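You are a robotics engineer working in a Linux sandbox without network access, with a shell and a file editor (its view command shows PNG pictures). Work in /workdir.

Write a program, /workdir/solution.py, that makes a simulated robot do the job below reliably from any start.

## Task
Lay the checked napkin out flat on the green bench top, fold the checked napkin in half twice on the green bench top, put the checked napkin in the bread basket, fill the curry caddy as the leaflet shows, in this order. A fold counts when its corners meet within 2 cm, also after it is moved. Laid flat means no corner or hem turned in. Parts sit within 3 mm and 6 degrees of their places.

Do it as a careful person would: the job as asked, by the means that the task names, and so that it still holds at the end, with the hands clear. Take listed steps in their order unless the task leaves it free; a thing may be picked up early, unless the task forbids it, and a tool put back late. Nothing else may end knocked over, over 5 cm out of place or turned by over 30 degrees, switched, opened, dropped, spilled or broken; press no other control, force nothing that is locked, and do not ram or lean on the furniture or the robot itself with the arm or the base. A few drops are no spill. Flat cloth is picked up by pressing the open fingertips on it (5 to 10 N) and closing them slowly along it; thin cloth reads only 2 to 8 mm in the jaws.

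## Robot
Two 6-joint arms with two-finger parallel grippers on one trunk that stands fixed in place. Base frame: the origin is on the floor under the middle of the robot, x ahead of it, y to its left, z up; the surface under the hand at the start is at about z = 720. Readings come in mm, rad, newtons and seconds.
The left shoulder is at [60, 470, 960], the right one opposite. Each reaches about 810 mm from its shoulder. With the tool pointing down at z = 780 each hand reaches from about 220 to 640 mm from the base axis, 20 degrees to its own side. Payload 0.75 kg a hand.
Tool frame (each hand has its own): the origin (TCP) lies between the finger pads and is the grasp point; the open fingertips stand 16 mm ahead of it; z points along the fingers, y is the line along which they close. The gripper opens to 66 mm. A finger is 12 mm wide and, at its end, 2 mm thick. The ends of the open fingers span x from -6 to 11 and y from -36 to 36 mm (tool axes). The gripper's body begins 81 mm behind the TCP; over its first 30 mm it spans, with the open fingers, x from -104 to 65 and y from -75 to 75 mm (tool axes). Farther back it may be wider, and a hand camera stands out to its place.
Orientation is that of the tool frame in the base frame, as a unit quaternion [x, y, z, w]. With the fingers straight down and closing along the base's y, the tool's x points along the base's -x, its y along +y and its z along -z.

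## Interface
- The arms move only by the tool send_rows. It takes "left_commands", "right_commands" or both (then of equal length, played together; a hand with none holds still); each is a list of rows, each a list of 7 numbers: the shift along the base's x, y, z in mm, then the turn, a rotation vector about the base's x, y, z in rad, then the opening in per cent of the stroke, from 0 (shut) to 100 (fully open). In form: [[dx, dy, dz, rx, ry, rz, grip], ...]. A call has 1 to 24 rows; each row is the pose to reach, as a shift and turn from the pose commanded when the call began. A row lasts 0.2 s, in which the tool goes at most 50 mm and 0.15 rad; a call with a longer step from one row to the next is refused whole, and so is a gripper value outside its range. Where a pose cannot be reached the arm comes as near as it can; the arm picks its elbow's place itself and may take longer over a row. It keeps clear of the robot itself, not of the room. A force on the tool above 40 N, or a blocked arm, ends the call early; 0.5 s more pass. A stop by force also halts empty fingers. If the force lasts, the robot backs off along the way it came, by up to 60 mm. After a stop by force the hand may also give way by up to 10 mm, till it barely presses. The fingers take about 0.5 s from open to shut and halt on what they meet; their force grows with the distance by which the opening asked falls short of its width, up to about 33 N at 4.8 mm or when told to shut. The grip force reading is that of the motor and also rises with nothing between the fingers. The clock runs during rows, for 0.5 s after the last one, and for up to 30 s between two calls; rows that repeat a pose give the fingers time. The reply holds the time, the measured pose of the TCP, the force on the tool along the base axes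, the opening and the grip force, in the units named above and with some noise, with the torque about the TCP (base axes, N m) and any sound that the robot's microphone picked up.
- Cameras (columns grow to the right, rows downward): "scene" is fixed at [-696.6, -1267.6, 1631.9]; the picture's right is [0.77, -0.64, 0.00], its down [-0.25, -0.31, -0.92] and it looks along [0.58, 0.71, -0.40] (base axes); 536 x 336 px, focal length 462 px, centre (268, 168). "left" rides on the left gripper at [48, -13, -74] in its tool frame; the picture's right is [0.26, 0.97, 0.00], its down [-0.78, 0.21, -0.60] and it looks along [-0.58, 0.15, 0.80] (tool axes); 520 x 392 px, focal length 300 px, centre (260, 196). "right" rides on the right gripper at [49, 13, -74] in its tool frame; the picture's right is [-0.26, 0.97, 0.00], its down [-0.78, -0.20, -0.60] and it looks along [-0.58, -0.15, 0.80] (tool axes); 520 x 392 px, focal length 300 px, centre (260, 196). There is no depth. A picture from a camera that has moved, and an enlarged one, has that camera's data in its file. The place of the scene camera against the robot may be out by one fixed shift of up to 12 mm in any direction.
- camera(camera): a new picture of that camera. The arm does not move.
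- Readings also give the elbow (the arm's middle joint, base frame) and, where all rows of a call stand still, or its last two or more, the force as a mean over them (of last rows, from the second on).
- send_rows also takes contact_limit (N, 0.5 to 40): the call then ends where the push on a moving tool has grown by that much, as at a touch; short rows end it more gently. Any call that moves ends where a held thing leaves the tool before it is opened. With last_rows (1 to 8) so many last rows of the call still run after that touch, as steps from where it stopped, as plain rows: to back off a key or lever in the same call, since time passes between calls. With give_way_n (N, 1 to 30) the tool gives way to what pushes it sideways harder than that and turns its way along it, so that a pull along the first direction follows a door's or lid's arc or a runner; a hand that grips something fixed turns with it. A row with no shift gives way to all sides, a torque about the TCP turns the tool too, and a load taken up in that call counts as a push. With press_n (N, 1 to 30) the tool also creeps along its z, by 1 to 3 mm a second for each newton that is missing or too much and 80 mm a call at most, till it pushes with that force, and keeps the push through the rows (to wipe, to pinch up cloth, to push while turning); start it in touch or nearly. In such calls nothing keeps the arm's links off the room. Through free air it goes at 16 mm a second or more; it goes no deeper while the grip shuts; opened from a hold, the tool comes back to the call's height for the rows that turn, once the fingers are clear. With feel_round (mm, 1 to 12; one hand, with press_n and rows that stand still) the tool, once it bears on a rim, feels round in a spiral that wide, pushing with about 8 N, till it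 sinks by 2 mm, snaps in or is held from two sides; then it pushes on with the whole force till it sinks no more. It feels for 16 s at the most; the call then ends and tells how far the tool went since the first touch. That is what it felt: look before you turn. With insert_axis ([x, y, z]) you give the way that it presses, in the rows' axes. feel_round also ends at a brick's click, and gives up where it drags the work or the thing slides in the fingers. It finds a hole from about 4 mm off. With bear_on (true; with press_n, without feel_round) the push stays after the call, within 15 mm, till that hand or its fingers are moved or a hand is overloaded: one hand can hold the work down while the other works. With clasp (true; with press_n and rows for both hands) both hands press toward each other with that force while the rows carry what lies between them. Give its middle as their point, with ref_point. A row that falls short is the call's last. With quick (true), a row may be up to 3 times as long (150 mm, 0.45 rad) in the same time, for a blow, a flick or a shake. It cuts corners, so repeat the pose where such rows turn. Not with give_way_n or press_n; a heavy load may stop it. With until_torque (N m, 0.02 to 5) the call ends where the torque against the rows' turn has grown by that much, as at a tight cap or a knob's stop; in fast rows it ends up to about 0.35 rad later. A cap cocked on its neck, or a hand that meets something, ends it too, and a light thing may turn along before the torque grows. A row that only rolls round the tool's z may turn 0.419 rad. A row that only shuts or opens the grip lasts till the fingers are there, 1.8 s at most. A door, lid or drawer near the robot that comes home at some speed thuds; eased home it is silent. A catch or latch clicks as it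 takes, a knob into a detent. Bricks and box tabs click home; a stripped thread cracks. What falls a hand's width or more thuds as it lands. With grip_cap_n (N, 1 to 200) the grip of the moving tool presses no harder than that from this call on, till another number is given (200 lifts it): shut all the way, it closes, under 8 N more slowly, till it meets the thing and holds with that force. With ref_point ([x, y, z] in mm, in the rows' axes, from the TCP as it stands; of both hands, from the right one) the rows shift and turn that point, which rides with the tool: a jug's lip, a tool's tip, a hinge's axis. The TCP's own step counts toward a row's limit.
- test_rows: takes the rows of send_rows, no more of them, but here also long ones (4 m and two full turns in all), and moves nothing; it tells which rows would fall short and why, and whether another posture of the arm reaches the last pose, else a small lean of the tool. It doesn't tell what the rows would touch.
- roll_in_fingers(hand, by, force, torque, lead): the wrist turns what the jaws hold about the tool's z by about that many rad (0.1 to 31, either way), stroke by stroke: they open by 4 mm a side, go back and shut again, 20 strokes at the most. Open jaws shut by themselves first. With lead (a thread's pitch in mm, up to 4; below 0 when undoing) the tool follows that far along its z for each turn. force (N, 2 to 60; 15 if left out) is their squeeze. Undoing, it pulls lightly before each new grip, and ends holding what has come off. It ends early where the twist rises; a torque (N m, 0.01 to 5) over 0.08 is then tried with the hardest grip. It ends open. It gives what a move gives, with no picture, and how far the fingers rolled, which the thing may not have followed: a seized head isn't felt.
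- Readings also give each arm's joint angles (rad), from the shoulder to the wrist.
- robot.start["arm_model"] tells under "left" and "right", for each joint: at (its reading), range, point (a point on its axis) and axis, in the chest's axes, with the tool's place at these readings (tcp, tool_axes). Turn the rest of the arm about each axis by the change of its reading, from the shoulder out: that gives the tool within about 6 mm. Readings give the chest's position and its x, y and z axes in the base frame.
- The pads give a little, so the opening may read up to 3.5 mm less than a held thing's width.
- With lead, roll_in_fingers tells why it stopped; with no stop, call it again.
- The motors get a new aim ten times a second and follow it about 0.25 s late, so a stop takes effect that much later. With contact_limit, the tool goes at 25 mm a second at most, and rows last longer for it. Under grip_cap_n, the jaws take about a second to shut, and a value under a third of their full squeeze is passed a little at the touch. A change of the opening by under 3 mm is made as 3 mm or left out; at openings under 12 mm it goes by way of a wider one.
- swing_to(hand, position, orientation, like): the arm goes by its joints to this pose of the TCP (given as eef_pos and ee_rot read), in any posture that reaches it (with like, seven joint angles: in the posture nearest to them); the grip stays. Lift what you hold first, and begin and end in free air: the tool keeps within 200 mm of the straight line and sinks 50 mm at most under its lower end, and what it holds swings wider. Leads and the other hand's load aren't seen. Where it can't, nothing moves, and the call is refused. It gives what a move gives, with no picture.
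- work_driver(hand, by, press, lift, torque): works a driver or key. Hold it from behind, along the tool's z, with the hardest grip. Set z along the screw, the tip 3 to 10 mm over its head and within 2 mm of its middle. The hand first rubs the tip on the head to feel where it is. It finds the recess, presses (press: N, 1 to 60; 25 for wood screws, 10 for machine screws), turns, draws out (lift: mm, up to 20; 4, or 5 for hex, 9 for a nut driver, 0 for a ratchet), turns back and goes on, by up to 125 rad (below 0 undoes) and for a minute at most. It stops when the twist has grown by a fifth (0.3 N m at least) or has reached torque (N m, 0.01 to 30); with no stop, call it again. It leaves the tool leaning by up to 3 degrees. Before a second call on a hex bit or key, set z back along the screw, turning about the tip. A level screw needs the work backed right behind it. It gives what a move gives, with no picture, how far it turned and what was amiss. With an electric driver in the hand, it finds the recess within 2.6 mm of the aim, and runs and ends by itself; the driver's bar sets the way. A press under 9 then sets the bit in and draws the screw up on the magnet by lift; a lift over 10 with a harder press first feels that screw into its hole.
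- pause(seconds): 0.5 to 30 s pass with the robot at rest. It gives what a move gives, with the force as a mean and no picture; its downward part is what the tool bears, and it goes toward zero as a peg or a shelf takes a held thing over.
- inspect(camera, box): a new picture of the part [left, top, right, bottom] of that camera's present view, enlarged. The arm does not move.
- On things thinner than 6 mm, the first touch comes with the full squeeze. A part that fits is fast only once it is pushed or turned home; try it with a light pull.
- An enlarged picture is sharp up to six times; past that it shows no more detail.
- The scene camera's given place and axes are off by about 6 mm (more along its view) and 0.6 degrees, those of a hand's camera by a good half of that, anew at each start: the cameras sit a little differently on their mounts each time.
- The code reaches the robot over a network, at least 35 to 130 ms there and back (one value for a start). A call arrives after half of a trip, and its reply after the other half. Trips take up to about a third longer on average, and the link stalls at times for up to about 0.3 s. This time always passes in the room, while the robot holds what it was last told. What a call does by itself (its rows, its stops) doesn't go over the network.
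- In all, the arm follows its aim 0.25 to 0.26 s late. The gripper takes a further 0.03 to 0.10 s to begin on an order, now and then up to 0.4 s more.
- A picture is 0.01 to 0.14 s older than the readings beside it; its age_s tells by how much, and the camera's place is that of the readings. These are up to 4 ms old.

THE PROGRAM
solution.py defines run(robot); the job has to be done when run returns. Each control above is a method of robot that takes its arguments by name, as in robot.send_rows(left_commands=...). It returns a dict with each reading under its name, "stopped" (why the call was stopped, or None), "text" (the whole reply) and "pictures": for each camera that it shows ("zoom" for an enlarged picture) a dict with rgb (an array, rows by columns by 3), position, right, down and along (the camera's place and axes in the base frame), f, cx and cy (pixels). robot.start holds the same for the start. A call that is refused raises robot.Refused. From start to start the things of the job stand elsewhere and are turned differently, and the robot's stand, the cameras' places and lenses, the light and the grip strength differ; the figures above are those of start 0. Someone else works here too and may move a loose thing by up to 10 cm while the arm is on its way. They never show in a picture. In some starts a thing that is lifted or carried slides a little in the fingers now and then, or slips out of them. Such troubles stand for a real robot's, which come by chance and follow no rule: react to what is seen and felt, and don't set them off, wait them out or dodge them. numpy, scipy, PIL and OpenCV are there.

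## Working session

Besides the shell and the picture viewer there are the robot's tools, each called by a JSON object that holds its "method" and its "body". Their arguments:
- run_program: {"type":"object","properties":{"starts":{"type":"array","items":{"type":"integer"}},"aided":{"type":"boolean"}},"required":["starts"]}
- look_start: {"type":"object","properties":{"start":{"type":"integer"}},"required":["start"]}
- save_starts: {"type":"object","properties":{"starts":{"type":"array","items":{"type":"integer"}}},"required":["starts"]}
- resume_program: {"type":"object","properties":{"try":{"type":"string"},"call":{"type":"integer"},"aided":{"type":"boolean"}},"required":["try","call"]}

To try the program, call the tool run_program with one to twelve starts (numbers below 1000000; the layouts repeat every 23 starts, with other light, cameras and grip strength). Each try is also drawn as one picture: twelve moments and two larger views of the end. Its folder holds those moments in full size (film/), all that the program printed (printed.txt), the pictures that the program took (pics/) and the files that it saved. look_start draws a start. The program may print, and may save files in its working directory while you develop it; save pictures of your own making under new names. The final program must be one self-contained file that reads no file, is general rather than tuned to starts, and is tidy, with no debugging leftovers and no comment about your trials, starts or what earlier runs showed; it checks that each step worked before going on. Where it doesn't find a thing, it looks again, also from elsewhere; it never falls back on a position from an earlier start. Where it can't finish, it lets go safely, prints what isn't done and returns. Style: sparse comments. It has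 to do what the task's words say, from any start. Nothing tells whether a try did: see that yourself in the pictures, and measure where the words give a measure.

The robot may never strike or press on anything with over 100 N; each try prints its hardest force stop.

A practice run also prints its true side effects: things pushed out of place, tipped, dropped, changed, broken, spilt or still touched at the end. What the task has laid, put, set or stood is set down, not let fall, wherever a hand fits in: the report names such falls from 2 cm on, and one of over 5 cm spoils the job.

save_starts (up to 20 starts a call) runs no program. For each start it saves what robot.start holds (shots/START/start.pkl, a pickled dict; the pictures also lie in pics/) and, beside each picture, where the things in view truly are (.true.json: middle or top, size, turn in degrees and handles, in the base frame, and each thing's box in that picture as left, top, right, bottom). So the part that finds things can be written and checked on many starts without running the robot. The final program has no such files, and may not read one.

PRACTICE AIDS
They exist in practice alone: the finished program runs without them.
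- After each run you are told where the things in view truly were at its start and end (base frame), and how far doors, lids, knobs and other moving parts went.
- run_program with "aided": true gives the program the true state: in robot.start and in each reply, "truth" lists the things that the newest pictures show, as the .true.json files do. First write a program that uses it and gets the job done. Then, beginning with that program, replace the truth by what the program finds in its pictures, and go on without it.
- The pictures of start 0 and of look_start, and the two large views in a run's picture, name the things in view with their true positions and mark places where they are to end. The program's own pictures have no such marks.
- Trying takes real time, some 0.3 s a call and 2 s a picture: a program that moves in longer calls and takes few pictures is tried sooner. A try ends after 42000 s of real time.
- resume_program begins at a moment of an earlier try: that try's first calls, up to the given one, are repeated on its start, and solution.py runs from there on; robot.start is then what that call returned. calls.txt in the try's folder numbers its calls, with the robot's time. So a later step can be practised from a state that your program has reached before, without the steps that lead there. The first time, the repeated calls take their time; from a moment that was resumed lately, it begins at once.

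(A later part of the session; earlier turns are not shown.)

```bash
cd /workdir && cat src/e_cloth.py src/f_parts.py src/g_basket.py
```

```text
# ---------------------------------------------------------------- seeing the napkin

FINE = 2.0
GRID = np.dstack(np.meshgrid(np.arange(120, 740, FINE), np.arange(-500, 440, FINE), indexing="ij"))
CHECK = 35.0
PINCH = 60.0
HEM_INSET = 41.0


def on_grid(field, xy, outside=0.0):
    return sample(field, (np.asarray(xy)[..., ::-1] - GRID[0, 0, ::-1]) / FINE, outside)


class Cloth:
    """The napkin's outline and weave as seen from above; earlier views count first."""

    def __init__(self, views, bench, height=2.0):
        cover, self.dye = np.zeros((2, *GRID.shape[:2]), np.float32)
        self.unseen = np.ones(GRID.shape[:2], bool)
        for v in views:
            uv = v.pixels(GRID, height)
            new = self.unseen & (sample(v.free, uv) > 0.99)
            cover[new] = sample(v.mask("napkin"), uv)[new]
            self.dye[new] = 1 - np.exp(-sample(v.a, uv)[new])
            self.unseen &= ~new
        mask = (cover > 0.5) & (on_map(bench.to_leaflet, GRID) > 6) & (bench.to_caddy(GRID) > 4)
        for key in set(LOOSE) & set(bench.parts):
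            for xy in (bench.parts[key], views[0].onto(views[0].pixels(bench.parts[key], ROUND[key[0]][1]), height)):
                mask &= np.linalg.norm(GRID - xy, axis=2) > 27
        mask = cv2.morphologyEx(mask.astype(np.uint8), cv2.MORPH_CLOSE, disc(3))
        self.mask = ndimage.binary_fill_holes(largest(opened(mask, 3), self.dye > 0.55))
        self.points = GRID[self.mask]
        self.area = len(self.points) * FINE ** 2 / NAPKIN ** 2
        self.found = self.area > 0.06
        if not self.found:
            return
        self.middle = self.points.mean(0)
        self.depth = FINE * (ndimage.distance_transform_edt(self.mask) - ndimage.distance_transform_edt(~self.mask))
        line = max(cv2.findContours(self.mask.astype(np.uint8), cv2.RETR_EXTERNAL, cv2.CHAIN_APPROX_NONE)[0], key=len)
        self.outline = GRID[line[:, 0, 1], line[:, 0, 0]]
        hidden = on_grid(cv2.dilate(self.unseen.astype(np.uint8), disc(5)), self.outline) > 0
        self.hidden = self.outline[hidden].mean(0) if hidden.sum() > 3 else None

    def distance(self, xy):
        return -on_grid(self.depth, xy, -999.0)

    def hem_likeness(self, edge, inward):
        """How much the weave inside each edge point looks like flat cloth that ends in a hem there."""
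        deep, along = [g.ravel() for g in np.meshgrid(np.arange(3, 72, 3.0), np.arange(-18, 19, 3.0))]
        across = inward[:, ::-1] * vec(-1, 1)
        xy = edge[:, None] + deep[:, None] * inward[:, None] + along[:, None] * across[:, None]
        dye = on_grid(self.dye, xy)
        dye -= dye.mean(1, keepdims=True)
        rows, columns = [dye @ np.exp(2j * math.pi * u / CHECK) / len(u) for u in (deep, along)]
        flat = np.clip(4 * abs(rows) * abs(columns) / (dye.var(1) + 1e-6) / 0.8, 0, 1)
        # a hem runs along the middle of a stripe
        return flat, flat * np.cos(np.angle(rows)) ** 4

    def holds(self):
        """Places to pinch just inside the outline: edge point, inward direction, flatness and hem likeness."""
        line = ndimage.gaussian_filter1d(self.outline, 1.0, axis=0, mode="wrap")
        along = np.roll(line, -7, 0) - np.roll(line, 7, 0)
        inward = along[:, ::-1] * vec(-1, 1) / (np.linalg.norm(along, axis=1, keepdims=True) + 1e-9)
        inward *= np.sign((self.distance(line - 5 * inward) - self.distance(line + 5 * inward)).sum())
        edge, inward = (line - inward * FINE / 2)[::2], inward[::2]
        tips = [edge + inward * (HEM_INSET + k * PINCH / 2) for k in (-1, 0, 1)]
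        fits = (self.distance(tips[0]) < -7) & (self.distance(tips[1]) < -14) & (self.distance(tips[2]) < -12)
        edge, inward = edge[fits], inward[fits]
        return (edge, inward, *self.hem_likeness(edge, inward))

    def box(self):
        """Corners of the smallest rectangle round the napkin."""
        (x, y), (a, b), turn = cv2.minAreaRect(self.outline.astype(np.float32))
        return cv2.boxPoints(((x, y), (a + FINE, b + FINE), turn)).astype(float)

    def corners(self):
        """The outline's farthest point toward each corner of its box."""
        box = self.box()
        outward = [unit(unit(box[i] - box[i - 1]) + unit(box[i] - box[i - 3])) for i in range(4)]
        return np.array([self.outline[np.argmax(self.outline @ d)] + d * FINE for d in outward])


# ---------------------------------------------------------------- pots and lids

# the grip lies so far above the measured circle, and the fingertips reach so far past it
GRIP_PLACE = {"pot": (-9.0, 10.0), "lid": (11.0, 6.0)}
GRIP_WIDTH = {"pot": (38.0, 53.0), "lid": (8.0, 19.0)}
CADDY_FLOOR = 10.0
SEATED = {"pot": CADDY_FLOOR + 42.0, "lid": CADDY_FLOOR + 46.0}


class Parts:
    """Finds, lifts and sets down pots and lids with the left hand."""

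    def __init__(self, rig, bench):
        self.rig, self.bench = rig, bench

    def travel(self, tip, r, opening, quick=True):
        rig = self.rig
        rig.rise(["left"], 125)
        a, b = joints_at("left", *rig.pose("left")), joints_at("left", tip, r)
        between = [pose_at("left", a + (b - a) * t) for t in (0.25, 0.5, 0.75)]
        if not all(self.bench.headroom("left", *p) > 5 and can_reach("left", *p) for p in between):
            rig.swing({"left": (*HOME["left"][:2], opening)}, quick)
        if not rig.swing({"left": (tip, r, opening)}, quick):
            rig.swing({"left": (*HOME["left"][:2], opening)}, quick)
            rig.swing({"left": (tip, r, opening)}, quick)

    def attitude(self, xy, key, leans=(0, 0.12, -0.12, 0.24, -0.24, 0.36, -0.36, 0.48), cloth=None):
        """The turn of the hand with most room at xy, as (room, yaw, lean)."""
        options = []
        toward = bearing("left", xy)
        for lean in leans:
            for yaw in toward + np.arange(-2.4, 2.41, 0.2):
                r = tool(yaw, lean)
                if not all(can_reach("left", above(xy, z), r) for z in (12, 125)):
                    continue
                fingers = xy + np.outer([-48, -36, 36, 48], perp(heading(yaw)))
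                room = self.bench.to_parts(fingers, key).min() - 8
                if self.bench.to_caddy(xy) > 0:
                    room = min(room, self.bench.to_caddy(fingers).min() - 4)
                if cloth is not None:
                    room = min(room, np.maximum(cloth.distance(fingers), -10).min() + 4)
                room = min(room, 18, self.bench.headroom("left", above(xy, 12), r) - 4)
                options.append((room - 12 * abs(lean) - 2.5 * abs(yaw - toward), yaw, lean))
            if options and max(options)[0] > 12:
                break
        return max(options, default=None)

    def spot(self, key, near, view=None):
        """The middle of a part's circle in space, with its distance taken from its size."""
        view = view or self.rig.look("left")
        fit = fit_round(view, *key, near[:2], near[2] - BENCH, reach=10.0)
        if fit is None or fit[2] < 0.4 or abs(fit[1] / ROUND[key[0]][0] - 1) > 0.14:
            return None
        return view.p + (above(fit[0], near[2] - BENCH) - view.p) * ROUND[key[0]][0] / fit[1]

    def search(self, key):
        """Looks for a part from above, first where it was last seen."""
        last = [self.bench.parts[key]] if key in self.bench.parts else []
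        for xy in last + [vec(x, y) for y in (420, 230, 540, 30) for x in (340, 520)]:
            self.travel(*viewpoint("left", xy, 400))
            found = find_parts(self.rig.look("left"))
            self.bench.parts.update({k: f[0] for k, f in found.items()
                                     if k[0] == "ring" or self.bench.to_caddy(f[0]) > 0})
            if key in found:
                self.bench.parts[key] = found[key][0]
                return
        raise Failed("the %s %s was not found" % key[::-1])

    def holds(self, kind):
        return GRIP_WIDTH[kind][0] < self.rig.opening("left") < GRIP_WIDTH[kind][1]

    def pick(self, key, height=None, cloth=None):
        """Takes a part up. Returns the hand's lean and where the part's circle lies from the fingertips."""
        rig, kind = self.rig, key[0]
        for _ in range(7):
            if key not in self.bench.parts:
                self.search(key)
            at = above(self.bench.parts[key], height or ROUND[kind][1])
            best = self.attitude(at[:2], key, cloth=cloth)
            if best is None:
                raise Failed("the %s %s is out of reach" % key[::-1])
            r = tool(*best[1:])
            self.travel(at - (135 + BENCH - at[2]) * r[:, 2], r, STROKE)
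            for gap in (30 + 12 * (kind == "lid"), None):
                seen = self.spot(key, at)
                if seen is None:
                    break
                at = seen
                self.bench.parts[key] = at[:2]
                if gap:
                    rig.go("left", (at - gap * r[:, 2], r), step=35)
            if seen is None:
                height = None
                self.search(key)
                continue
            tip = at + GRIP_PLACE[kind][0] * UP + GRIP_PLACE[kind][1] * r[:, 2]
            rig.go("left", (tip - 26 * r[:, 2], r, STROKE if kind == "pot" else 36))
            rig.settle("left", tip, r, 2.0)
            rig.set_grip({"left": 0}, grip_cap_n=20)
            tip, r = rig.pose("left")
            if self.holds(kind):
                rig.go("left", (tip + 25 * UP, r), (above(tip, 125), r), step=30)
                if self.holds(kind):
                    return best[2], (at - tip) @ r * vec(1, 0, 1)
            else:
                rig.set_grip({"left": STROKE})
            height = None
        raise Failed("the %s %s could not be lifted" % key[::-1])

    def in_hand(self, key, offset, view):
        """Where the held part's circle is now, as it may have slid in the fingers."""
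        tip, r = self.rig.pose("left")
        seen = self.spot(key, tip + r @ offset, view)
        return offset if seen is None else (seen - tip) @ r

    def let_go(self, kind):
        rig = self.rig
        rig.set_grip({"left": 62 if kind == "pot" else 34}, 2)
        tip, r = rig.pose("left")
        rig.go("left", (tip - 30 * r[:, 2], r), (tip - 70 * r[:, 2], r, STROKE), step=30)

    def put(self, key, held, goal, target=None):
        """Sets the held part down with its circle at goal, or over the target (key, place) as seen from close by.

        Returns where that is, or None if the part was lost on the way."""
        rig, (lean, offset) = self.rig, held
        best = self.attitude(goal[:2], key, (lean,)) or self.attitude(goal[:2], key)
        if best is None:
            raise Failed("the place for the %s %s is out of reach" % key[::-1])
        r = tool(*best[1:])
        aside = heading(best[1]) * (38 if target else 0)
        if self.bench.headroom("left", above(goal[:2] + aside, 125), r) < 8 or not can_reach("left", above(goal[:2] + aside, 125), r):
            aside *= 0.3
        self.travel(above(goal[:2] + aside, 135) - np.r_[(r @ offset)[:2], 0], r, 0, quick=False)
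        if not self.holds(key[0]):
            return None
        view = rig.look("left")
        offset = self.in_hand(key, offset, view)
        if target:
            seen = self.spot(*target, view)
            if seen is not None:
                goal = goal + seen - target[1]
        tip = goal - r @ offset
        rig.go("left", (tip + 40 * UP, r))
        rig.settle("left", tip + (17 if key[0] == "pot" and target else 9) * UP, r, 0.8 if target else 5)
        rig.go("left", (tip + 4 * UP, r), (tip - UP, r), step=7)
        rig.touch(["left"], 3, 3)
        self.let_go(key[0])
        self.bench.parts[key] = goal[:2]
        return goal

    def parking(self, key, work, cloth):
        """A free place for a part, out of the napkin's way."""
        bench = self.bench
        places = MAP[::3, ::3].reshape(-1, 2)
        places = places[(places[:, 1] > work[1] + NAPKIN / 2 + 85) & (places[:, 0] > max(bench.front + 45, 265))]
        room = np.min([bench.to_parts(places, key) - 25, bench.to_caddy(places) - 20, cloth.distance(places) - 30,
                       on_map(bench.to_wall, places) - 60, on_map(bench.to_leaflet, places) - 70], 0)
        for i in np.argsort(0.03 * np.linalg.norm(places - bench.parts[key], axis=1) - np.minimum(room, 35))[:40]:
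            if room[i] > 8 and self.attitude(places[i], key, (0,)):
                return places[i]
        raise Failed("there is no room to put the %s %s aside" % key[::-1])

    def move_aside(self, key, work, cloth):
        for _ in range(4):
            held = self.pick(key, cloth=cloth)
            if self.put(key, held, above(self.parking(key, work, cloth), ROUND[key[0]][1])) is not None:
                return
            self.search(key)
        raise Failed("the %s %s could not be put aside" % key[::-1])

    def seat(self, key):
        """Puts a pot in its ring or a lid on its pot, and tries again if it does not sit there."""
        kind, colour = key
        under = ("ring", colour) if kind == "pot" else ("pot", colour)
        under_height = ROUND["ring"][1] if kind == "pot" else SEATED["pot"]
        height = None
        for _ in range(4):
            held = self.pick(key, height)
            xy = self.bench.parts[under]
            goal = self.put(key, held, above(xy, SEATED[kind]), (under, above(xy, under_height)))
            seen = None if goal is None else self.spot(key, goal)
            if seen is None:
                height = None
                self.search(key)
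                continue
            self.bench.parts[key], height = seen[:2], seen[2] - BENCH
            if norm((seen - goal)[:2]) < 2.4 and seen[2] - goal[2] < 4.5:
                return
        raise Failed("the %s %s does not sit in its place" % key[::-1])

    def fill_caddy(self):
        for key in LOOSE:
            self.seat(key)


# ---------------------------------------------------------------- the basket

BASKET_WALL = 108.0


class Basket:
    """Slides the basket with the right hand, to make room for the napkin and back again."""

    def __init__(self, rig, bench):
        self.rig, self.bench = rig, bench
        self.moved = np.zeros(3)

    def find(self):
        rig, last = self.rig, self.bench.basket
        rig.rise(HANDS, 125)
        edges = []
        for shift in ((0, 0), (0, -110), (0, 110), (100, 0), (-100, 0)):
            rig.swing({"right": viewpoint("right", last[:2] + shift, 430)})
            view = rig.look("right")
            edges.append((view, basket_edge(view)))
            pose = fit_basket(edges)
            if pose is not None:
                self.bench.basket = np.r_[pose[:2], last[2] + wrap(pose[2] - last[2], math.pi / 2)]
                return self.bench.basket
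        raise Failed("the basket was not found")

    def wall_grip(self, start, goal, cloth):
        """A function from the basket's pose to the hand's, for the handiest place on its wall."""
        def grip(side, along, flip, lean):
            def pose(at, height):
                out = heading(at[2] + side)
                xy = at[:2] + out * BASKET_WALL + perp(out) * along
                return above(xy, height), tool(at[2] + side + flip, lean)
            return pose

        options = []
        for side, along, flip, lean in itertools.product(
                np.arange(4) * math.pi / 2, (0, -45, 45), (math.pi / 2, -math.pi / 2), (0, 0.25, -0.25)):
            pose = grip(side, along, flip, lean)
            ends = [pose(at, z) for at in (start, goal) for z in (12, 100)]
            turn = max(abs(joints_at("right", *p)[5]) for p in ends)
            if turn < 2.2 and all(can_reach("right", *p) for p in ends):
                room = min(float(cloth.distance(ends[0][0][:2])), 45, self.bench.headroom("right", *ends[2]))
                options.append((room - 0.15 * abs(along) - 30 * abs(lean) - 3 * turn, len(options), pose))
        if not options:
            raise Failed("the basket is out of reach")
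        return max(options)[2]

    def slide(self, goal, cloth):
        rig = self.rig
        for _ in range(4):
            start = self.find()
            if norm((goal - start)[:2]) < 15 and abs(goal[2] - start[2]) < 0.14:
                return
            pose = self.wall_grip(start, goal, cloth)
            rig.swing({"right": (*pose(start, 100), 50)})
            rig.go("right", pose(start, 48))
            if rig.go("right", pose(start, 25), pose(start, 13), step=12):
                rig.set_grip({"right": 0}, grip_cap_n=15)
                if rig.opening("right") > 2:
                    rig.go("right", *[pose(start + (goal - start) * t, 15) for t in (0.25, 0.5, 0.75, 1, 1)], step=20)
                    self.moved += goal - start
                rig.set_grip({"right": 30})
        raise Failed("the basket could not be slid to its place")

    def make_room(self, work, cloth):
        start = self.bench.basket
        edge = work[1] - NAPKIN / 2
        if start[1] + BASKET / 2 * (abs(math.cos(start[2])) + abs(math.sin(start[2]))) - 8 > edge - 35:
            self.place = self.find()
            x, y, yaw = self.place
            self.slide(vec(x, min(y, edge - 50 - BASKET / 2), yaw - wrap(yaw, math.pi / 2)), cloth)

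    def put_back(self, cloth):
        if self.moved.any():
            self.slide(self.place, cloth)
            self.moved[:] = 0
```

```bash
cd /workdir && cat src/h_napkin.py src/z_main.py exp/trace.py exp/t1.py tools/mock.py tools/dev.py tools/sh.py
```

```text
# ---------------------------------------------------------------- handling the napkin

# how much cloth stands in the jaws on each side of a pinch
RIDGE = 21.0
LEANS = sorted(np.arange(-0.3, 0.56, 0.05), key=abs)
DOWN = {"insert_axis": [0, 0, -1]}


class Slipped(Exception):
    pass


def cloth_pose(h, xy, height, facing, lean=0.0, tilt=0.0):
    """Jaws closing along `facing`; tilt swings the tips that way, lean swings them toward the other hand."""
    return above(xy, height), rz(facing) @ ry(-tilt) @ tool(SIDE[h] * math.pi / 2, lean)


def leans_for(spots):
    """The least leans at which the hands reach their spots (xy, facing) and stay clear of each other."""
    def fits(h, lean):
        return all(can_reach(h, *cloth_pose(h, spots[h][0], z, spots[h][1], lean)) for z in (0, 70))

    leans = {h: next((a for a in LEANS if fits(h, a)), None) for h in spots}
    if None in leans.values():
        return None
    while len(spots) == 2 and hands_apart(*[cloth_pose(h, spots[h][0], 0, spots[h][1], leans[h]) for h in HANDS]) < 22:
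        free = [h for h in HANDS if leans[h] < 0.53 and fits(h, leans[h] + 0.05)]
        if not free:
            return None
        leans[min(free, key=leans.get)] += 0.05
    return leans


class Hold:
    """The hands that hold the napkin, side by side and moved as one."""

    def __init__(self, rig, leans, gap=0.0):
        self.rig, self.leans, self.gap = rig, leans, gap

    def poses(self, middle, height, facing=0.0, tilt=0.0):
        out = {}
        for h, lean in self.leans.items():
            xy = middle - SIDE[h] * perp(heading(facing)) * self.gap / 2
            changes = sorted(itertools.product(np.arange(-0.8, 0.81, 0.05), np.arange(0, 0.6, 0.1)),
                             key=lambda c: abs(c[0] - tilt) + 2 * c[1])
            poses = (cloth_pose(h, xy, height, facing, lean + more, a) for a, more in [(tilt, 0)] + changes)
            out[h] = next((p for p in poses if can_reach(h, *p)), cloth_pose(h, xy, height, facing, lean, tilt))
        return out

    def check(self):
        if min(self.rig.opening(h) for h in self.leans) < 0.7:
            raise Slipped

    def carry(self, *stops, **options):
        """Goes through stops of (middle, height, facing, tilt)."""
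        poses = [self.poses(*stop) for stop in stops]
        arrived = self.rig.move({h: [p[h] for p in poses] for h in self.leans}, **options)
        self.check()
        return arrived

    def span(self):
        return norm(self.rig.pose("left")[0] - self.rig.pose("right")[0])

    def stretch(self, middle, height):
        """Draws the hands apart till the cloth between them is taut."""
        self.gap += 8
        self.carry((middle, height))
        if self.span() > self.gap - 6:
            self.gap = max(self.gap, 330.0)
            self.carry((middle, height), step=5, contact_limit=5)
        self.gap = self.span() - 4


class Napkin:
    def __init__(self, rig, bench, parts, basket):
        self.rig, self.bench, self.parts, self.basket = rig, bench, parts, basket
        self.work = bench.work_place()
        self.chance = np.random.default_rng(0)

    def look(self, xy=None):
        """Sees the napkin from above, from more than one place if a finger hides part of it."""
        rig, bench = self.rig, self.bench
        xy = self.work if xy is None else xy
        rig.rise(HANDS, 100)
        views, cloth = [], None
        for shift in ((0, 0), (0, 200), (0, -150)):
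            aim = xy + shift if cloth is None or not cloth.found else (cloth.hidden + cloth.middle) / 2
            goals = {"left": viewpoint("left", aim, 590, (1.6, 1.3)), "right": HOME["right"]}
            if not rig.swing(goals):
                rig.home()
                rig.swing(goals)
            whole = rig.look("left")
            bench.parts.update({k: f[0] for k, f in find_parts(whole).items()
                                if k[0] != "ring" and norm(f[0] - bench.parts.get(k, 9999)) > 20})
            views += [rig.look("left", [80, 75, 400, 316]), whole]
            cloth = Cloth(views, bench)
            if cloth.found and cloth.hidden is None:
                break
        if not cloth.found:
            raise Failed("the napkin was not found")
        return cloth

    def pinch(self, spots, leans):
        """Presses the open fingertips on the cloth at each spot (xy, facing), closes them slowly and lifts."""
        rig = self.rig

        def at(height, apart=0.0):
            middle = np.mean([s[0] for s in spots.values()], 0)
            return {h: (*cloth_pose(h, xy + unit(xy - middle) * apart, height, facing, leans[h]), PINCH)
                    for h, (xy, facing) in spots.items()}

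        ready = {h: p if can_reach(h, *p[:2]) else at(90)[h] for h, p in at(110, 35).items()}
        if not rig.swing(ready):
            rig.home()
            rig.swing(ready)
        rig.move({h: [at(60)[h], at(35)[h]] for h in spots})
        rig.move({h: [at(16)[h], at(7)[h], at(3)[h]] for h in spots})
        rig.touch(spots, 7)
        closing = [[0.0] * 6 + [w * 100 / STROKE] for w in (50, 38, 26, 14, 0)]
        for _ in range(2):
            if rig.send({h: closing for h in spots}, press_n=7, grip_cap_n=200, **DOWN):
                break
            closing = closing[-1:]
        rig.move({h: [(*at(40)[h][:2], 0)] for h in spots}, step=20)
        if min(rig.opening(h) for h in spots) < 0.7:
            raise Slipped

    def drop(self):
        """Lowers whatever cloth the hands still hold and lets it go."""
        rig = self.rig
        holding = [h for h in HANDS if rig.grip[h] < 10 and rig.opening(h) > 0.7]
        if holding:
            poses = {h: rig.pose(h) for h in HANDS}
            rig.move({h: [(above(p, 12 if h in holding else max(p[2] - BENCH - 400, 60)), r)]
                      for h, (p, r) in poses.items() if rig.grip[h] < 10}, step=30)
        rig.set_grip({h: max(rig.grip[h], 45) for h in HANDS})

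    # ------------------------------------------------------------ making room

    def in_the_way(self, cloth):
        parts = self.bench.parts
        return [k for k in LOOSE if k in parts and
                (box_distance(parts[k], np.r_[self.work, 0], NAPKIN / 2) < 65 or cloth.distance(parts[k]) < 45)]

    def pull(self, cloth, goal):
        """Draws the napkin along the bench by its middle."""
        xy = GRID.reshape(-1, 2)[np.argmax(np.minimum(cloth.depth, 50) - 0.1 * np.linalg.norm(GRID - goal, axis=2))]
        goal = xy + goal - cloth.middle
        h = "left" if xy[1] + goal[1] > 0 else "right"
        facing = bearing(h, xy) - SIDE[h] * math.pi / 2
        leans = leans_for({h: (xy, facing)})
        if leans is None:
            raise Failed("the napkin is out of reach")
        try:
            self.pinch({h: (xy, facing)}, leans)
            Hold(self.rig, leans).carry((goal, 35, facing), step=25)
        except Slipped:
            pass
        self.drop()

    def make_room(self, cloth):
        """Clears the work place of pots and lids, first drawing the napkin off any that it touches or hides."""
        parts = self.bench.parts
        for turn in range(5):
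            missing = [k for k in LOOSE if k not in parts]
            touching = [parts[k] for k in LOOSE if k in parts and cloth.distance(parts[k]) < 33]
            if (missing or touching) and turn < 2:
                away = unit(cloth.middle - np.mean(touching, 0)) if touching else vec(0.4, -0.9)
                self.pull(cloth, np.clip(cloth.middle + 90 * away, self.work - 60, self.work + 60))
            elif self.in_the_way(cloth):
                self.rig.home(["right"])
                for key in self.in_the_way(cloth):
                    self.parts.move_aside(key, self.work, cloth)
            else:
                break
            cloth = self.look()
        return cloth

    # ------------------------------------------------------------ laying it flat

    def hem_spots(self, cloth, laid_toward, whim):
        """Two spots to lift the napkin by: far apart on one hem, with little cloth outside the line between them."""
        edge, inward, flat, hem = cloth.holds()
        spot = edge + HEM_INSET * inward
        i, j = [k.ravel() for k in np.indices((len(edge),) * 2)]
        line = spot[i] - spot[j]
        gap = np.linalg.norm(line, axis=1)
        keep = (gap > 115) & (gap < 330) & (line[:, 1] > -0.4 * gap)
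        i, j, gap, ahead = i[keep], j[keep], gap[keep], line[keep, ::-1] * vec(1, -1) / gap[keep, None]
        square = [(inward[k] * ahead).sum(1) for k in (i, j)]
        keep = (square[0] * square[1] > 0) & (np.minimum(abs(square[0]), abs(square[1])) > 0.45)
        i, j, gap, ahead, out = i[keep], j[keep], gap[keep], ahead[keep], -np.sign(square[0][keep])
        points = cloth.points[::1 + len(cloth.points) // 250]
        outside = ((points @ ahead.T - (spot[i] * ahead).sum(1)) * out > HEM_INSET + 6).mean(0)
        worth = (0.3 + hem + 0.2 * flat) * np.exp(whim * np.cos(np.arctan2(*inward.T) + self.chance.uniform(0, 7)))
        score = gap ** 1.5 * np.sqrt(worth[i] * worth[j] * abs(square[0] * square[1])[keep]) * (1 - 3 * outside)
        score *= 1 - 0.35 * (ahead[:, 0] * out * laid_toward > 0.7)
        failed = set()
        for k in np.argsort(-score):
            spots = {h: (spot[n], angle(-inward[n] * out[k])) for h, n in zip(HANDS, (i[k], j[k]))}
            tried = [("left", i[k], out[k]), ("right", j[k], out[k]), (i[k] // 3, j[k] // 3)]
            if score[k] < 0 or len(failed) > 400:
                break
            if failed.intersection(tried):
                continue
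            alone = [t for t in tried[:2] if not leans_for({t[0]: spots[t[0]]})]
            leans = None if alone else leans_for(spots)
            if leans and all(self.bench.headroom(h, *cloth_pose(h, s[0], 0, s[1], leans[h])) > 8 for h, s in spots.items()):
                return spots, leans, out[k]
            failed.update(alone or tried[2:])
        return None

    def spread(self, spots, leans, way):
        """Lifts the napkin by two spots, lets it hang taut and lays it down ahead (way 1) or toward the robot."""
        rig = self.rig
        self.pinch(spots, leans)
        left, right = spots["left"][0], spots["right"][0]
        middle, facing = (left + right) / 2, angle(-perp(left - right))
        hold = Hold(rig, leans, norm(left - right))
        hang = vec(350, self.work[1])
        hold.carry(*[(middle + (hang - middle) * t, z, facing * (1 - t)) for t, z in ((0.1, 130), (0.45, 230), (0.8, 300), (1, 330))], step=36)
        hold.stretch(hang, 330)
        hold.leans = leans_for({h: (p[0][:2], 0.0) for h, p in hold.poses(hang, 0).items()}) or leans
        ahead = vec(way, 0)
        end = self.work + ahead * (NAPKIN / 2 - HEM_INSET - RIDGE - 12)
        run = min(315.0, end[0] - 215) if way > 0 else 290.0
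        hold.carry((end - ahead * run, 315), step=32)
        hold.carry(*[(end - ahead * run * t, z) for t, z in ((0.9, 278), (0.72, 232), (0.12, 50), (-0.04, 30))], step=26)
        hold.carry((end + ahead * 12, 28), (end, 7), step=11)
        rig.touch(HANDS, 3, 4)
        opening = [[*(ahead * (w / 2 + 8)), 0, 0, 0, 0, w * 100 / STROKE] for w in (14, 26, 38, 50, 50)]
        rig.send({h: opening for h in HANDS}, press_n=3, **DOWN)

    def is_flat(self, cloth):
        box = cloth.box()
        sides = np.linalg.norm(box - np.roll(box, 1, 0), axis=1)
        return bool(cloth.area > 0.92 and sides.min() > NAPKIN - 16 and (cloth.distance(box) < 15).all())

    def lay_flat(self, cloth):
        way = 0
        for turn in range(14):
            if self.is_flat(cloth):
                return cloth
            if self.in_the_way(cloth):
                cloth = self.make_room(cloth)
            plan = self.hem_spots(cloth, way, min(0.08 * turn, 0.5))
            try:
                if plan:
                    self.spread(*plan)
                    way = plan[2]
                else:
                    self.pull(cloth, self.work)
            except Slipped:
                self.drop()
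            cloth = self.look()
        raise Failed("the napkin does not lie flat")

    # ------------------------------------------------------------ folding

    def lay_folded(self, hold, end, facing=0.0):
        """Lays down the halves that hang from the jaws, drawing back against `facing` to end, and lets go."""
        rig, ahead = self.rig, heading(facing)
        hold.carry((end + ahead * 165, 162, facing, 0.1), step=26)
        hold.carry(*[(end + ahead * d, z, facing, tilt) for d, z, tilt in
                     ((150, 148, 0.15), (115, 122, 0.25), (22, 32, 0.45), (0, 12, 0.5))], step=20)
        rig.set_grip({h: 22 for h in hold.leans})
        poses = {h: rig.pose(h) for h in hold.leans}
        rig.move({h: [(p - 35 * r[:, 2], r), (p - 35 * r[:, 2] + 60 * UP, r)] for h, (p, r) in poses.items()}, step=22)

    def fold(self, cloth, hands):
        """Lifts the napkin along its middle line, so that the halves hang together, and lays it down."""
        corners = cloth.corners()
        sides = [corners[1] - corners[0] + corners[2] - corners[3], corners[3] - corners[0] + corners[2] - corners[1]]
        if len(hands) == 2:
            gap, facing = 240.0, wrap(angle(sides[0]), math.pi / 2)
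        else:
            gap, facing = 0.0, wrap(angle(max(sides, key=norm)) - 1.0, math.pi) + 1.0
        middle = corners.mean(0)
        spots = {h: (middle - SIDE[h] * perp(heading(facing)) * gap / 2, facing) for h in hands}
        leans = leans_for(spots)
        if leans is None:
            raise Slipped
        self.pinch(spots, leans)
        hold = Hold(self.rig, leans, gap)
        end = vec(max(335, self.bench.front + 60), self.work[1] if gap else max(self.work[1], 50))
        hold.carry((middle, 110, facing), (middle, 175, facing), ((middle + end + vec(165, 0)) / 2, 175, facing / 2), step=24)
        self.lay_folded(hold, end)
        return self.look()


# ---------------------------------------------------------------- the job

# fingertips and attitude of each hand for the first look round
SURVEY = ((((300, 450, 1085), 0, -0.35), ((300, -220, 1085), 0.5, -0.15)),
          (((400, 480, 1005), 0.9, -0.3), ((335, 25, 1065), 1.2, 0.45)),
          (((300, 330, 1045), -0.5, -0.25), ((280, -40, 965), 0.6, 0.1)),
          (((280, 440, 1135), -0.2, -0.2), ((276, -138, 1195), 1.73, 0.2, 0.06)),
          (((275, 190, 1190), -0.09, 0.31, -1.93), ((350, -300, 1085), 0.9, -0.3)),
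          (((388, 75, 1230), 1.24, 0.92, -1.62), ((330, -330, 985), 0.2, -0.3)))


def survey(rig):
    """Looks over the bench with both hands and fits the arms to the pictures."""
    views = [rig.look(h) for h in HANDS]
    for shift in ((0, 0, 0), (30, 50, -40), (20, -50, -60)):
        for stop in SURVEY:
            rig.swing({h: (vec(*s[0]) + shift, tool(*s[1:]), STROKE) for h, s in zip(HANDS, stop)})
            views += [rig.look(h) for h in HANDS]
        parts, basket = calibrate(rig.arms, views)
        if basket is not None and all(("ring", c) in parts for c in COLOURS):
            return Bench(views, parts, basket)
    raise Failed("the basket or the caddy was not found")


def run(robot):
    rig = Rig(robot)

import sys, os, pickle, time
START = int(os.getcwd().split('start')[-1].split('_')[0]) if 'start' in os.getcwd() else -1
class Tee:
    def __init__(s): s.f=open('log.txt','w')
    def write(s,x): s.f.write(x); s.f.flush()
    def flush(s): pass
np.set_printoptions(precision=1,suppress=True,linewidth=250)
STACK=[]
class Spy:
    def __init__(s,robot): s.r=robot; s.start=robot.start; s.Refused=robot.Refused; s.log=[]; s.n=0; s.tag=''; s.truth=robot.start.get('truth'); s.t=robot.start.get('time_s',0); s.T={}; s.fmax=0; s.times=[]; s.t0=time.time()
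    def __getattr__(s,name):
        def call(**k):
            t0=time.time(); r=getattr(s.r,name)(**k); s.n+=1
            s.times.append((s.n,name,'.'.join(STACK[-2:]),r.get('time_s',s.t)-s.t,time.time()-t0)); s.t=r.get('time_s',s.t)
            if r.get('truth'): s.truth=r['truth']; s.T.update({t['name']:t for t in s.truth})
            for p in (r.get('pictures') or {}).values():
                p=dict(p); rgb=p.pop('rgb'); p['jpg']=cv2.imencode('.png',np.asarray(rgb,np.uint8))[1]
                p.update(cam=k.get('camera'),truth=r.get('truth'),tag=s.tag or '.'.join(STACK[-2:]),n=s.n,t=s.t); s.log.append(p)
            if name=='send_rows':
                extra=[l[:150] for l in r['text'].split('\n') if l and not l.startswith(('time_s','left_','right_','chest','left joints','right joints','stops so far','head pan'))]
                if extra: print('   ! call',s.n,'t=%.1f'%s.t,'.'.join(STACK[-2:]),extra)
            return r
        return call
G={}
def brief(x):
    if isinstance(x,Cloth): return 'Cloth(%.2f)'%x.area
    if isinstance(x,dict): return '{'+' '.join(f'{brief(k)}:{brief(v)}' for k,v in x.items())+'}'
    if isinstance(x,(tuple,list)): return '('+' '.join(map(brief,x))+')'
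    if isinstance(x,(float,np.floating)): return '%.2f'%x
    if isinstance(x,np.ndarray): return str(x) if x.size<5 else 'M'
    return str(x) if isinstance(x,(str,int,bool,np.bool_,type(None))) else '_'
def traced(cls,name,after=None,quiet=False):
    f=getattr(cls,name)
    def w(self,*a,**k):
        spy=G['spy']; STACK.append(name); n0=spy.n; r='EXC'
        try: r=f(self,*a,**k); return r
        finally:
            if not quiet: print(' '*len(STACK)+f'{name} #{n0}-{spy.n} t={spy.t:.0f}',brief(a)[:150],'->',brief(r)[:200])
            if after: after(self,a,r)
            STACK.pop()
    setattr(cls,name,w)
def napkin_truth(tag=''):
    for t in G['spy'].truth or []:
        if 'own_corners' in t:
            C=np.array(t['own_corners'],float); d=lambda i,j:int(norm(C[i]-C[j]))
            print('NAP',tag,'#%d'%G['spy'].n,(C-vec(0,0,720)).astype(int).tolist(),t['lies_open'],'top',t['top_z']-720,'sides',[d(i,i-3) for i in range(4)],'diag',d(0,2),d(1,3))
def scene(tag,c=None,r=260):
    spy=G['spy']; old,spy.tag=spy.tag,tag
    if 'scene' not in G: G['scene']=spy.start.get('pictures',{}).get('scene') or spy.camera(camera='scene')['pictures']['scene']
    p=G['scene']; X=(vec(400,30,860) if c is None else c)-p['position']; z=X@p['along']; u=p['cx']+p['f']*(X@p['right'])/z; v=p['cy']+p['f']*(X@p['down'])/z; k=p['f']*r/z
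    spy.inspect(camera='scene',box=[int(x) for x in (max(0,u-k*1.33),max(0,v-k),min(536,u+k*1.33),min(336,v+k))]); spy.tag=old; napkin_truth(tag)
def snap(tag,hands=HANDS):
    spy=G['spy']; old,spy.tag=spy.tag,tag
    for h in hands: spy.camera(camera=h)
    spy.tag=old
def show(tag,hands=HANDS):
    g=G['rig']; print('   ',tag,*[f"{h[0]} {g.pose(h)[0]-vec(0,0,720)} F{np.array(g.read.get(h+'_mean force',g.read[h+'_force']))} o{g.opening(h)}" for h in hands])
def part_truth(key):
    for n,t in G['spy'].T.items():
        w=n.split()
        if (w[-1],w[0])==tuple(key): return np.r_[t['centre'][:2],t['centre'][2]-720]
def save_state():
    g=G['rig']; pickle.dump(dict(x={h:g.arms[h].x for h in HANDS},bench=G['bench'].__dict__ if 'bench' in G else None,extra=G.get('extra')),open('state.pkl','wb'))
def load_state(rig,path):
    S=pickle.load(open(path,'rb')); b=Bench.__new__(Bench); b.__dict__=S['bench']
    for h in HANDS: rig.arms[h].x=S['x'][h]
    G['bench']=b; G['extra']=S.get('extra'); return b
def run(robot):
    sys.stdout=Tee(); G['spy']=Spy(robot); G['rig']=rig=Rig(G['spy'])
    try: body(rig)
    except Exception:
        import traceback; traceback.print_exc(file=sys.stdout); print('EXCEPTION',file=sys.stderr)
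    save_state(); pickle.dump(G['spy'].log,open('log.pkl','wb')); pickle.dump(G['spy'].times,open('times.pkl','wb')); print('END t=%.0f real %.0f'%(G['spy'].t,time.time()-G['spy'].t0))
traced(Parts,'spot',lambda s,a,r:None if r is None or isinstance(r,str) or part_truth(a[0]) is None else print('      vs truth',r-vec(0,0,720)-part_truth(a[0])))
for n in ('search','pick','move_aside','seat','in_hand'): traced(Parts,n)
traced(Parts,'put',lambda s,a,r:show('put end',['left']))
traced(Parts,'let_go',quiet=True)
for n in ('find','slide'): traced(Basket,n)
traced(Napkin,'look',lambda s,a,r:(napkin_truth('look'),None if isinstance(r,str) else print('     seen',r.corners().round().astype(int).tolist(),'box',np.linalg.norm(r.box()-np.roll(r.box(),1,0),axis=1)[:2],'gaps',r.distance(r.box()))))
for n in ('pull','make_room','hem_spots','spread','lay_flat','fold','drop','lay_folded'): traced(Napkin,n)
traced(Napkin,'pinch',lambda s,a,r:(show('up',a[0]),snap('up',a[0]),napkin_truth('up')))
traced(Hold,'stretch',lambda s,a,r:(print('     gap %.0f'%s.gap),scene('hang')))
traced(Rig,'touch',lambda s,a,r:show('touch',a[0]),quiet=True)
def body(rig):
    G['bench']=bench=survey(rig); print('survey t=%.0f'%G['spy'].t,len(bench.parts),bench.front,bench.work_place(),bench.basket); save_state()
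    parts=Parts(rig,bench); basket=Basket(rig,bench); nap=Napkin(rig,bench,parts,basket)
    cloth=nap.look(); basket.make_room(nap.work,cloth); cloth=nap.make_room(cloth)
    basket.put_back(cloth); rig.home(['right'])
    parts.fill_caddy(); rig.home(); 
    rig.swing({'left':viewpoint('left',bench.caddy()[:2],260)}); snap('end',['left'])
# dry run of solution.py against a kinematic stand-in (catches crashes, refusals, unreachable rows)
import sys,os,runpy,copy
sys.path.insert(0,'/workdir/tools')
from dev import *
S=int(sys.argv[1]); d=f'/tmp/mock_start{S}'; os.makedirs(d,exist_ok=True); os.chdir(d)
L=pickle.load(open(f'/workdir/runs/006_start{S}/log.pkl','rb')); cal=pickle.load(open('/workdir/cal006.pkl','rb'))[S]
arms={h:Arm(h) for h in HANDS}
for h in HANDS: arms[h].x=cal[h]
srcs=[(View(arms[p['cam']],p),p) for p in L if p['cam']!='scene' and p['f']<301]
class Robot:
    class Refused(Exception): pass
    def __init__(s):
        s.start=pickle.load(open(f'/workdir/shots/{S}/start.pkl','rb'))
        s.truth=copy.deepcopy(L[-1]['truth']); T={}
        for p in L:
            for t in p['truth'] or []: T[t['name']]=copy.deepcopy(t)
        s.truth=list(T.values()); s.start['truth']=s.truth
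        s.cmd={h:(np.array(s.start[h+'_eef_pos'],float),tool(0)) for h in HANDS}; s.g={h:66. for h in HANDS}; s.t=0; s.shut=0; s.cap=0; s.w=46
        if os.environ.get('FLAT'):
            for t in s.truth:
                if 'own_corners' in t: t['own_corners']=[[590,-128,721],[269,-121,721],[270,207,721],[584,189,721]]
    def reply(s,text=''):
        r=dict(time_s=s.t,stopped=None,text=text,truth=s.truth,pictures={})
        for h in HANDS:
            r.update({h+'_eef_pos':list(s.cmd[h][0]),h+'_ee_rot':list(Rotation.from_matrix(s.cmd[h][1]).as_quat()),h+'_force':[0,0,0],h+'_mean force':[0,0,0],h+'_moment':[0,0,0],h+'_opening':max(s.width(h),s.g[h]),h+'_grasp_force':33.})
        return r
    def width(s,h): return 2. if not s.cap or s.cap>100 else 8. if h=='right' else s.w
    def send_rows(s,**k):
        s.cap=k.get('grip_cap_n',s.cap)
        if k.get('grip_cap_n')==20: s.w=46. if s.g['left']>50 else 13.
        for h in HANDS:
            rows=k.get(h+'_commands')
            if rows is None: continue
            R=np.array(rows,float); assert 1<=len(R)<=24 and R.shape[1]==7 and np.isfinite(R).all()
            D=np.diff(np.vstack([np.zeros(6),R[:,:6]]),axis=0); m=3 if k.get('quick') else 1
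            assert np.linalg.norm(D[:,:3],axis=1).max()<=50*m and np.linalg.norm(D[:,3:],axis=1).max()<=.15*m+.002 and R[:,6].min()>=0 and R[:,6].max()<=100,R
            p0,r0=s.cmd[h]
            for row in R:
                p,r=p0+row[:3],rot(row[3:6])@r0
                if not reachable(h,p,r,0.33): print('MOCK near limit',h,p,ik(h,p,r),file=sys.stderr)
            if k.get('press_n'): p=p.copy(); p[2]=736
            if R[-1,6]>20 and s.g[h]<1:
                for t in s.truth:
                    if 'own_corners' in t: t['own_corners']=[[280,200,721],[280,-100,721],[580,-100,721],[580,200,721]]
            s.cmd[h]=p,r; s.g[h]=R[-1,6]*.66; n=len(R)
        s.t+=n*.2+.5
        return s.reply()
    def pause(s,seconds): s.t+=seconds; return s.reply()
    def camera(s,camera): return s.inspect(camera,None)
    def inspect(s,camera,box):
        if camera=='scene': return dict(pictures={'scene':s.start['pictures']['scene']},truth=s.truth,stopped=None,text='')
        h=camera; p,r=s.cmd[h]; m=arms[h].mount; c=r@m[1]
        z=1 if box is None else 520/(box[2]-box[0]); b=box or [0,0]
        pic=dict(position=p+r@m[0],right=c[:,0],down=c[:,1],along=c[:,2],f=300.2*z,cx=(260-b[0])*z,cy=(196-b[1])*z,rgb=np.zeros((392,520,3),np.uint8))
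        v=View(arms[h],pic); uv=np.dstack(np.meshgrid(np.arange(520.),np.arange(392.))); xy=v.onto(uv,8)
        w,q=min(srcs,key=lambda a:norm(a[0].p-v.p)+600*norm(a[0].r[:,2]-v.r[:,2]) if norm(a[0].p-v.p)<30 else 1000+norm(a[0].onto(vec(260,150))-xy[150,260])-a[0].p[2]*.7+900)
        pic['rgb']=np.asarray(q['rgb']) if norm(w.p-v.p)<25 and box is None else sample(np.asarray(q['rgb']),w.pixels(xy,8)).astype(np.uint8)
        return dict(pictures={h if box is None else 'zoom':pic},truth=s.truth,stopped=None,text='')
r=Robot(); runpy.run_path('/workdir/solution.py')['run'](r); print('mock time',r.t,file=sys.stderr)
import sys,pickle,glob,os,time,json
sys.path.insert(0,'/workdir/tools')
from mont import mont
for _f in sorted(glob.glob('/workdir/src/[a-z]_*.py')): exec(compile(open(_f).read(),_f,'exec'))
np.set_printoptions(precision=2,suppress=True,linewidth=200)
def truth_parts(truth):
    o={}
    for t in truth:
        n=t['name'].split()
        if n[-1] in('pot','lid'): o[n[-1],n[0]]=np.array(t['centre'][:2])
        if t['name']=='bread basket': o['basket']=np.r_[t['centre'][:2],math.radians(t['yaw'])]
        if n[-1]=='caddy':
            for k,c in enumerate(COLOURS): o['ring',c]=np.array(t['centre'][:2])+(k-1)*72*heading(math.radians(t['yaw']))
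    return o
def bgr(p): return np.asarray(p['rgb'])[...,::-1].astype(np.uint8).copy()

def load(path):
    L=pickle.load(open(path,'rb'))
    for p in L:
        if 'jpg' in p: p['rgb']=cv2.imdecode(p.pop('jpg'),1)
    return L
# sh.py run 'starts' 'regex on "cam tag"' cols w
import sys,re; sys.path.insert(0,'/workdir/tools')
from dev import *
ims=[];lab=[]
for s in sys.argv[2].split(','):
    d=glob.glob(f'/workdir/runs/{sys.argv[1]}_*start{s}')+glob.glob(f'/workdir/runs/{sys.argv[1]}_*start{s}_*')
    for p in load(d[0]+'/log.pkl'):
        name=f"{p['cam']} {p['tag']}"
        if re.search(sys.argv[3],name):
            ims.append(cv2.resize(bgr(p),(520,392)) if p['cam']!='scene' else bgr(p)); lab.append(f"{s} {name} #{p['n']}")
print(len(ims)); mont(ims,'/workdir/view/a.png',int(sys.argv[4]),int(sys.argv[5]),lab)
```

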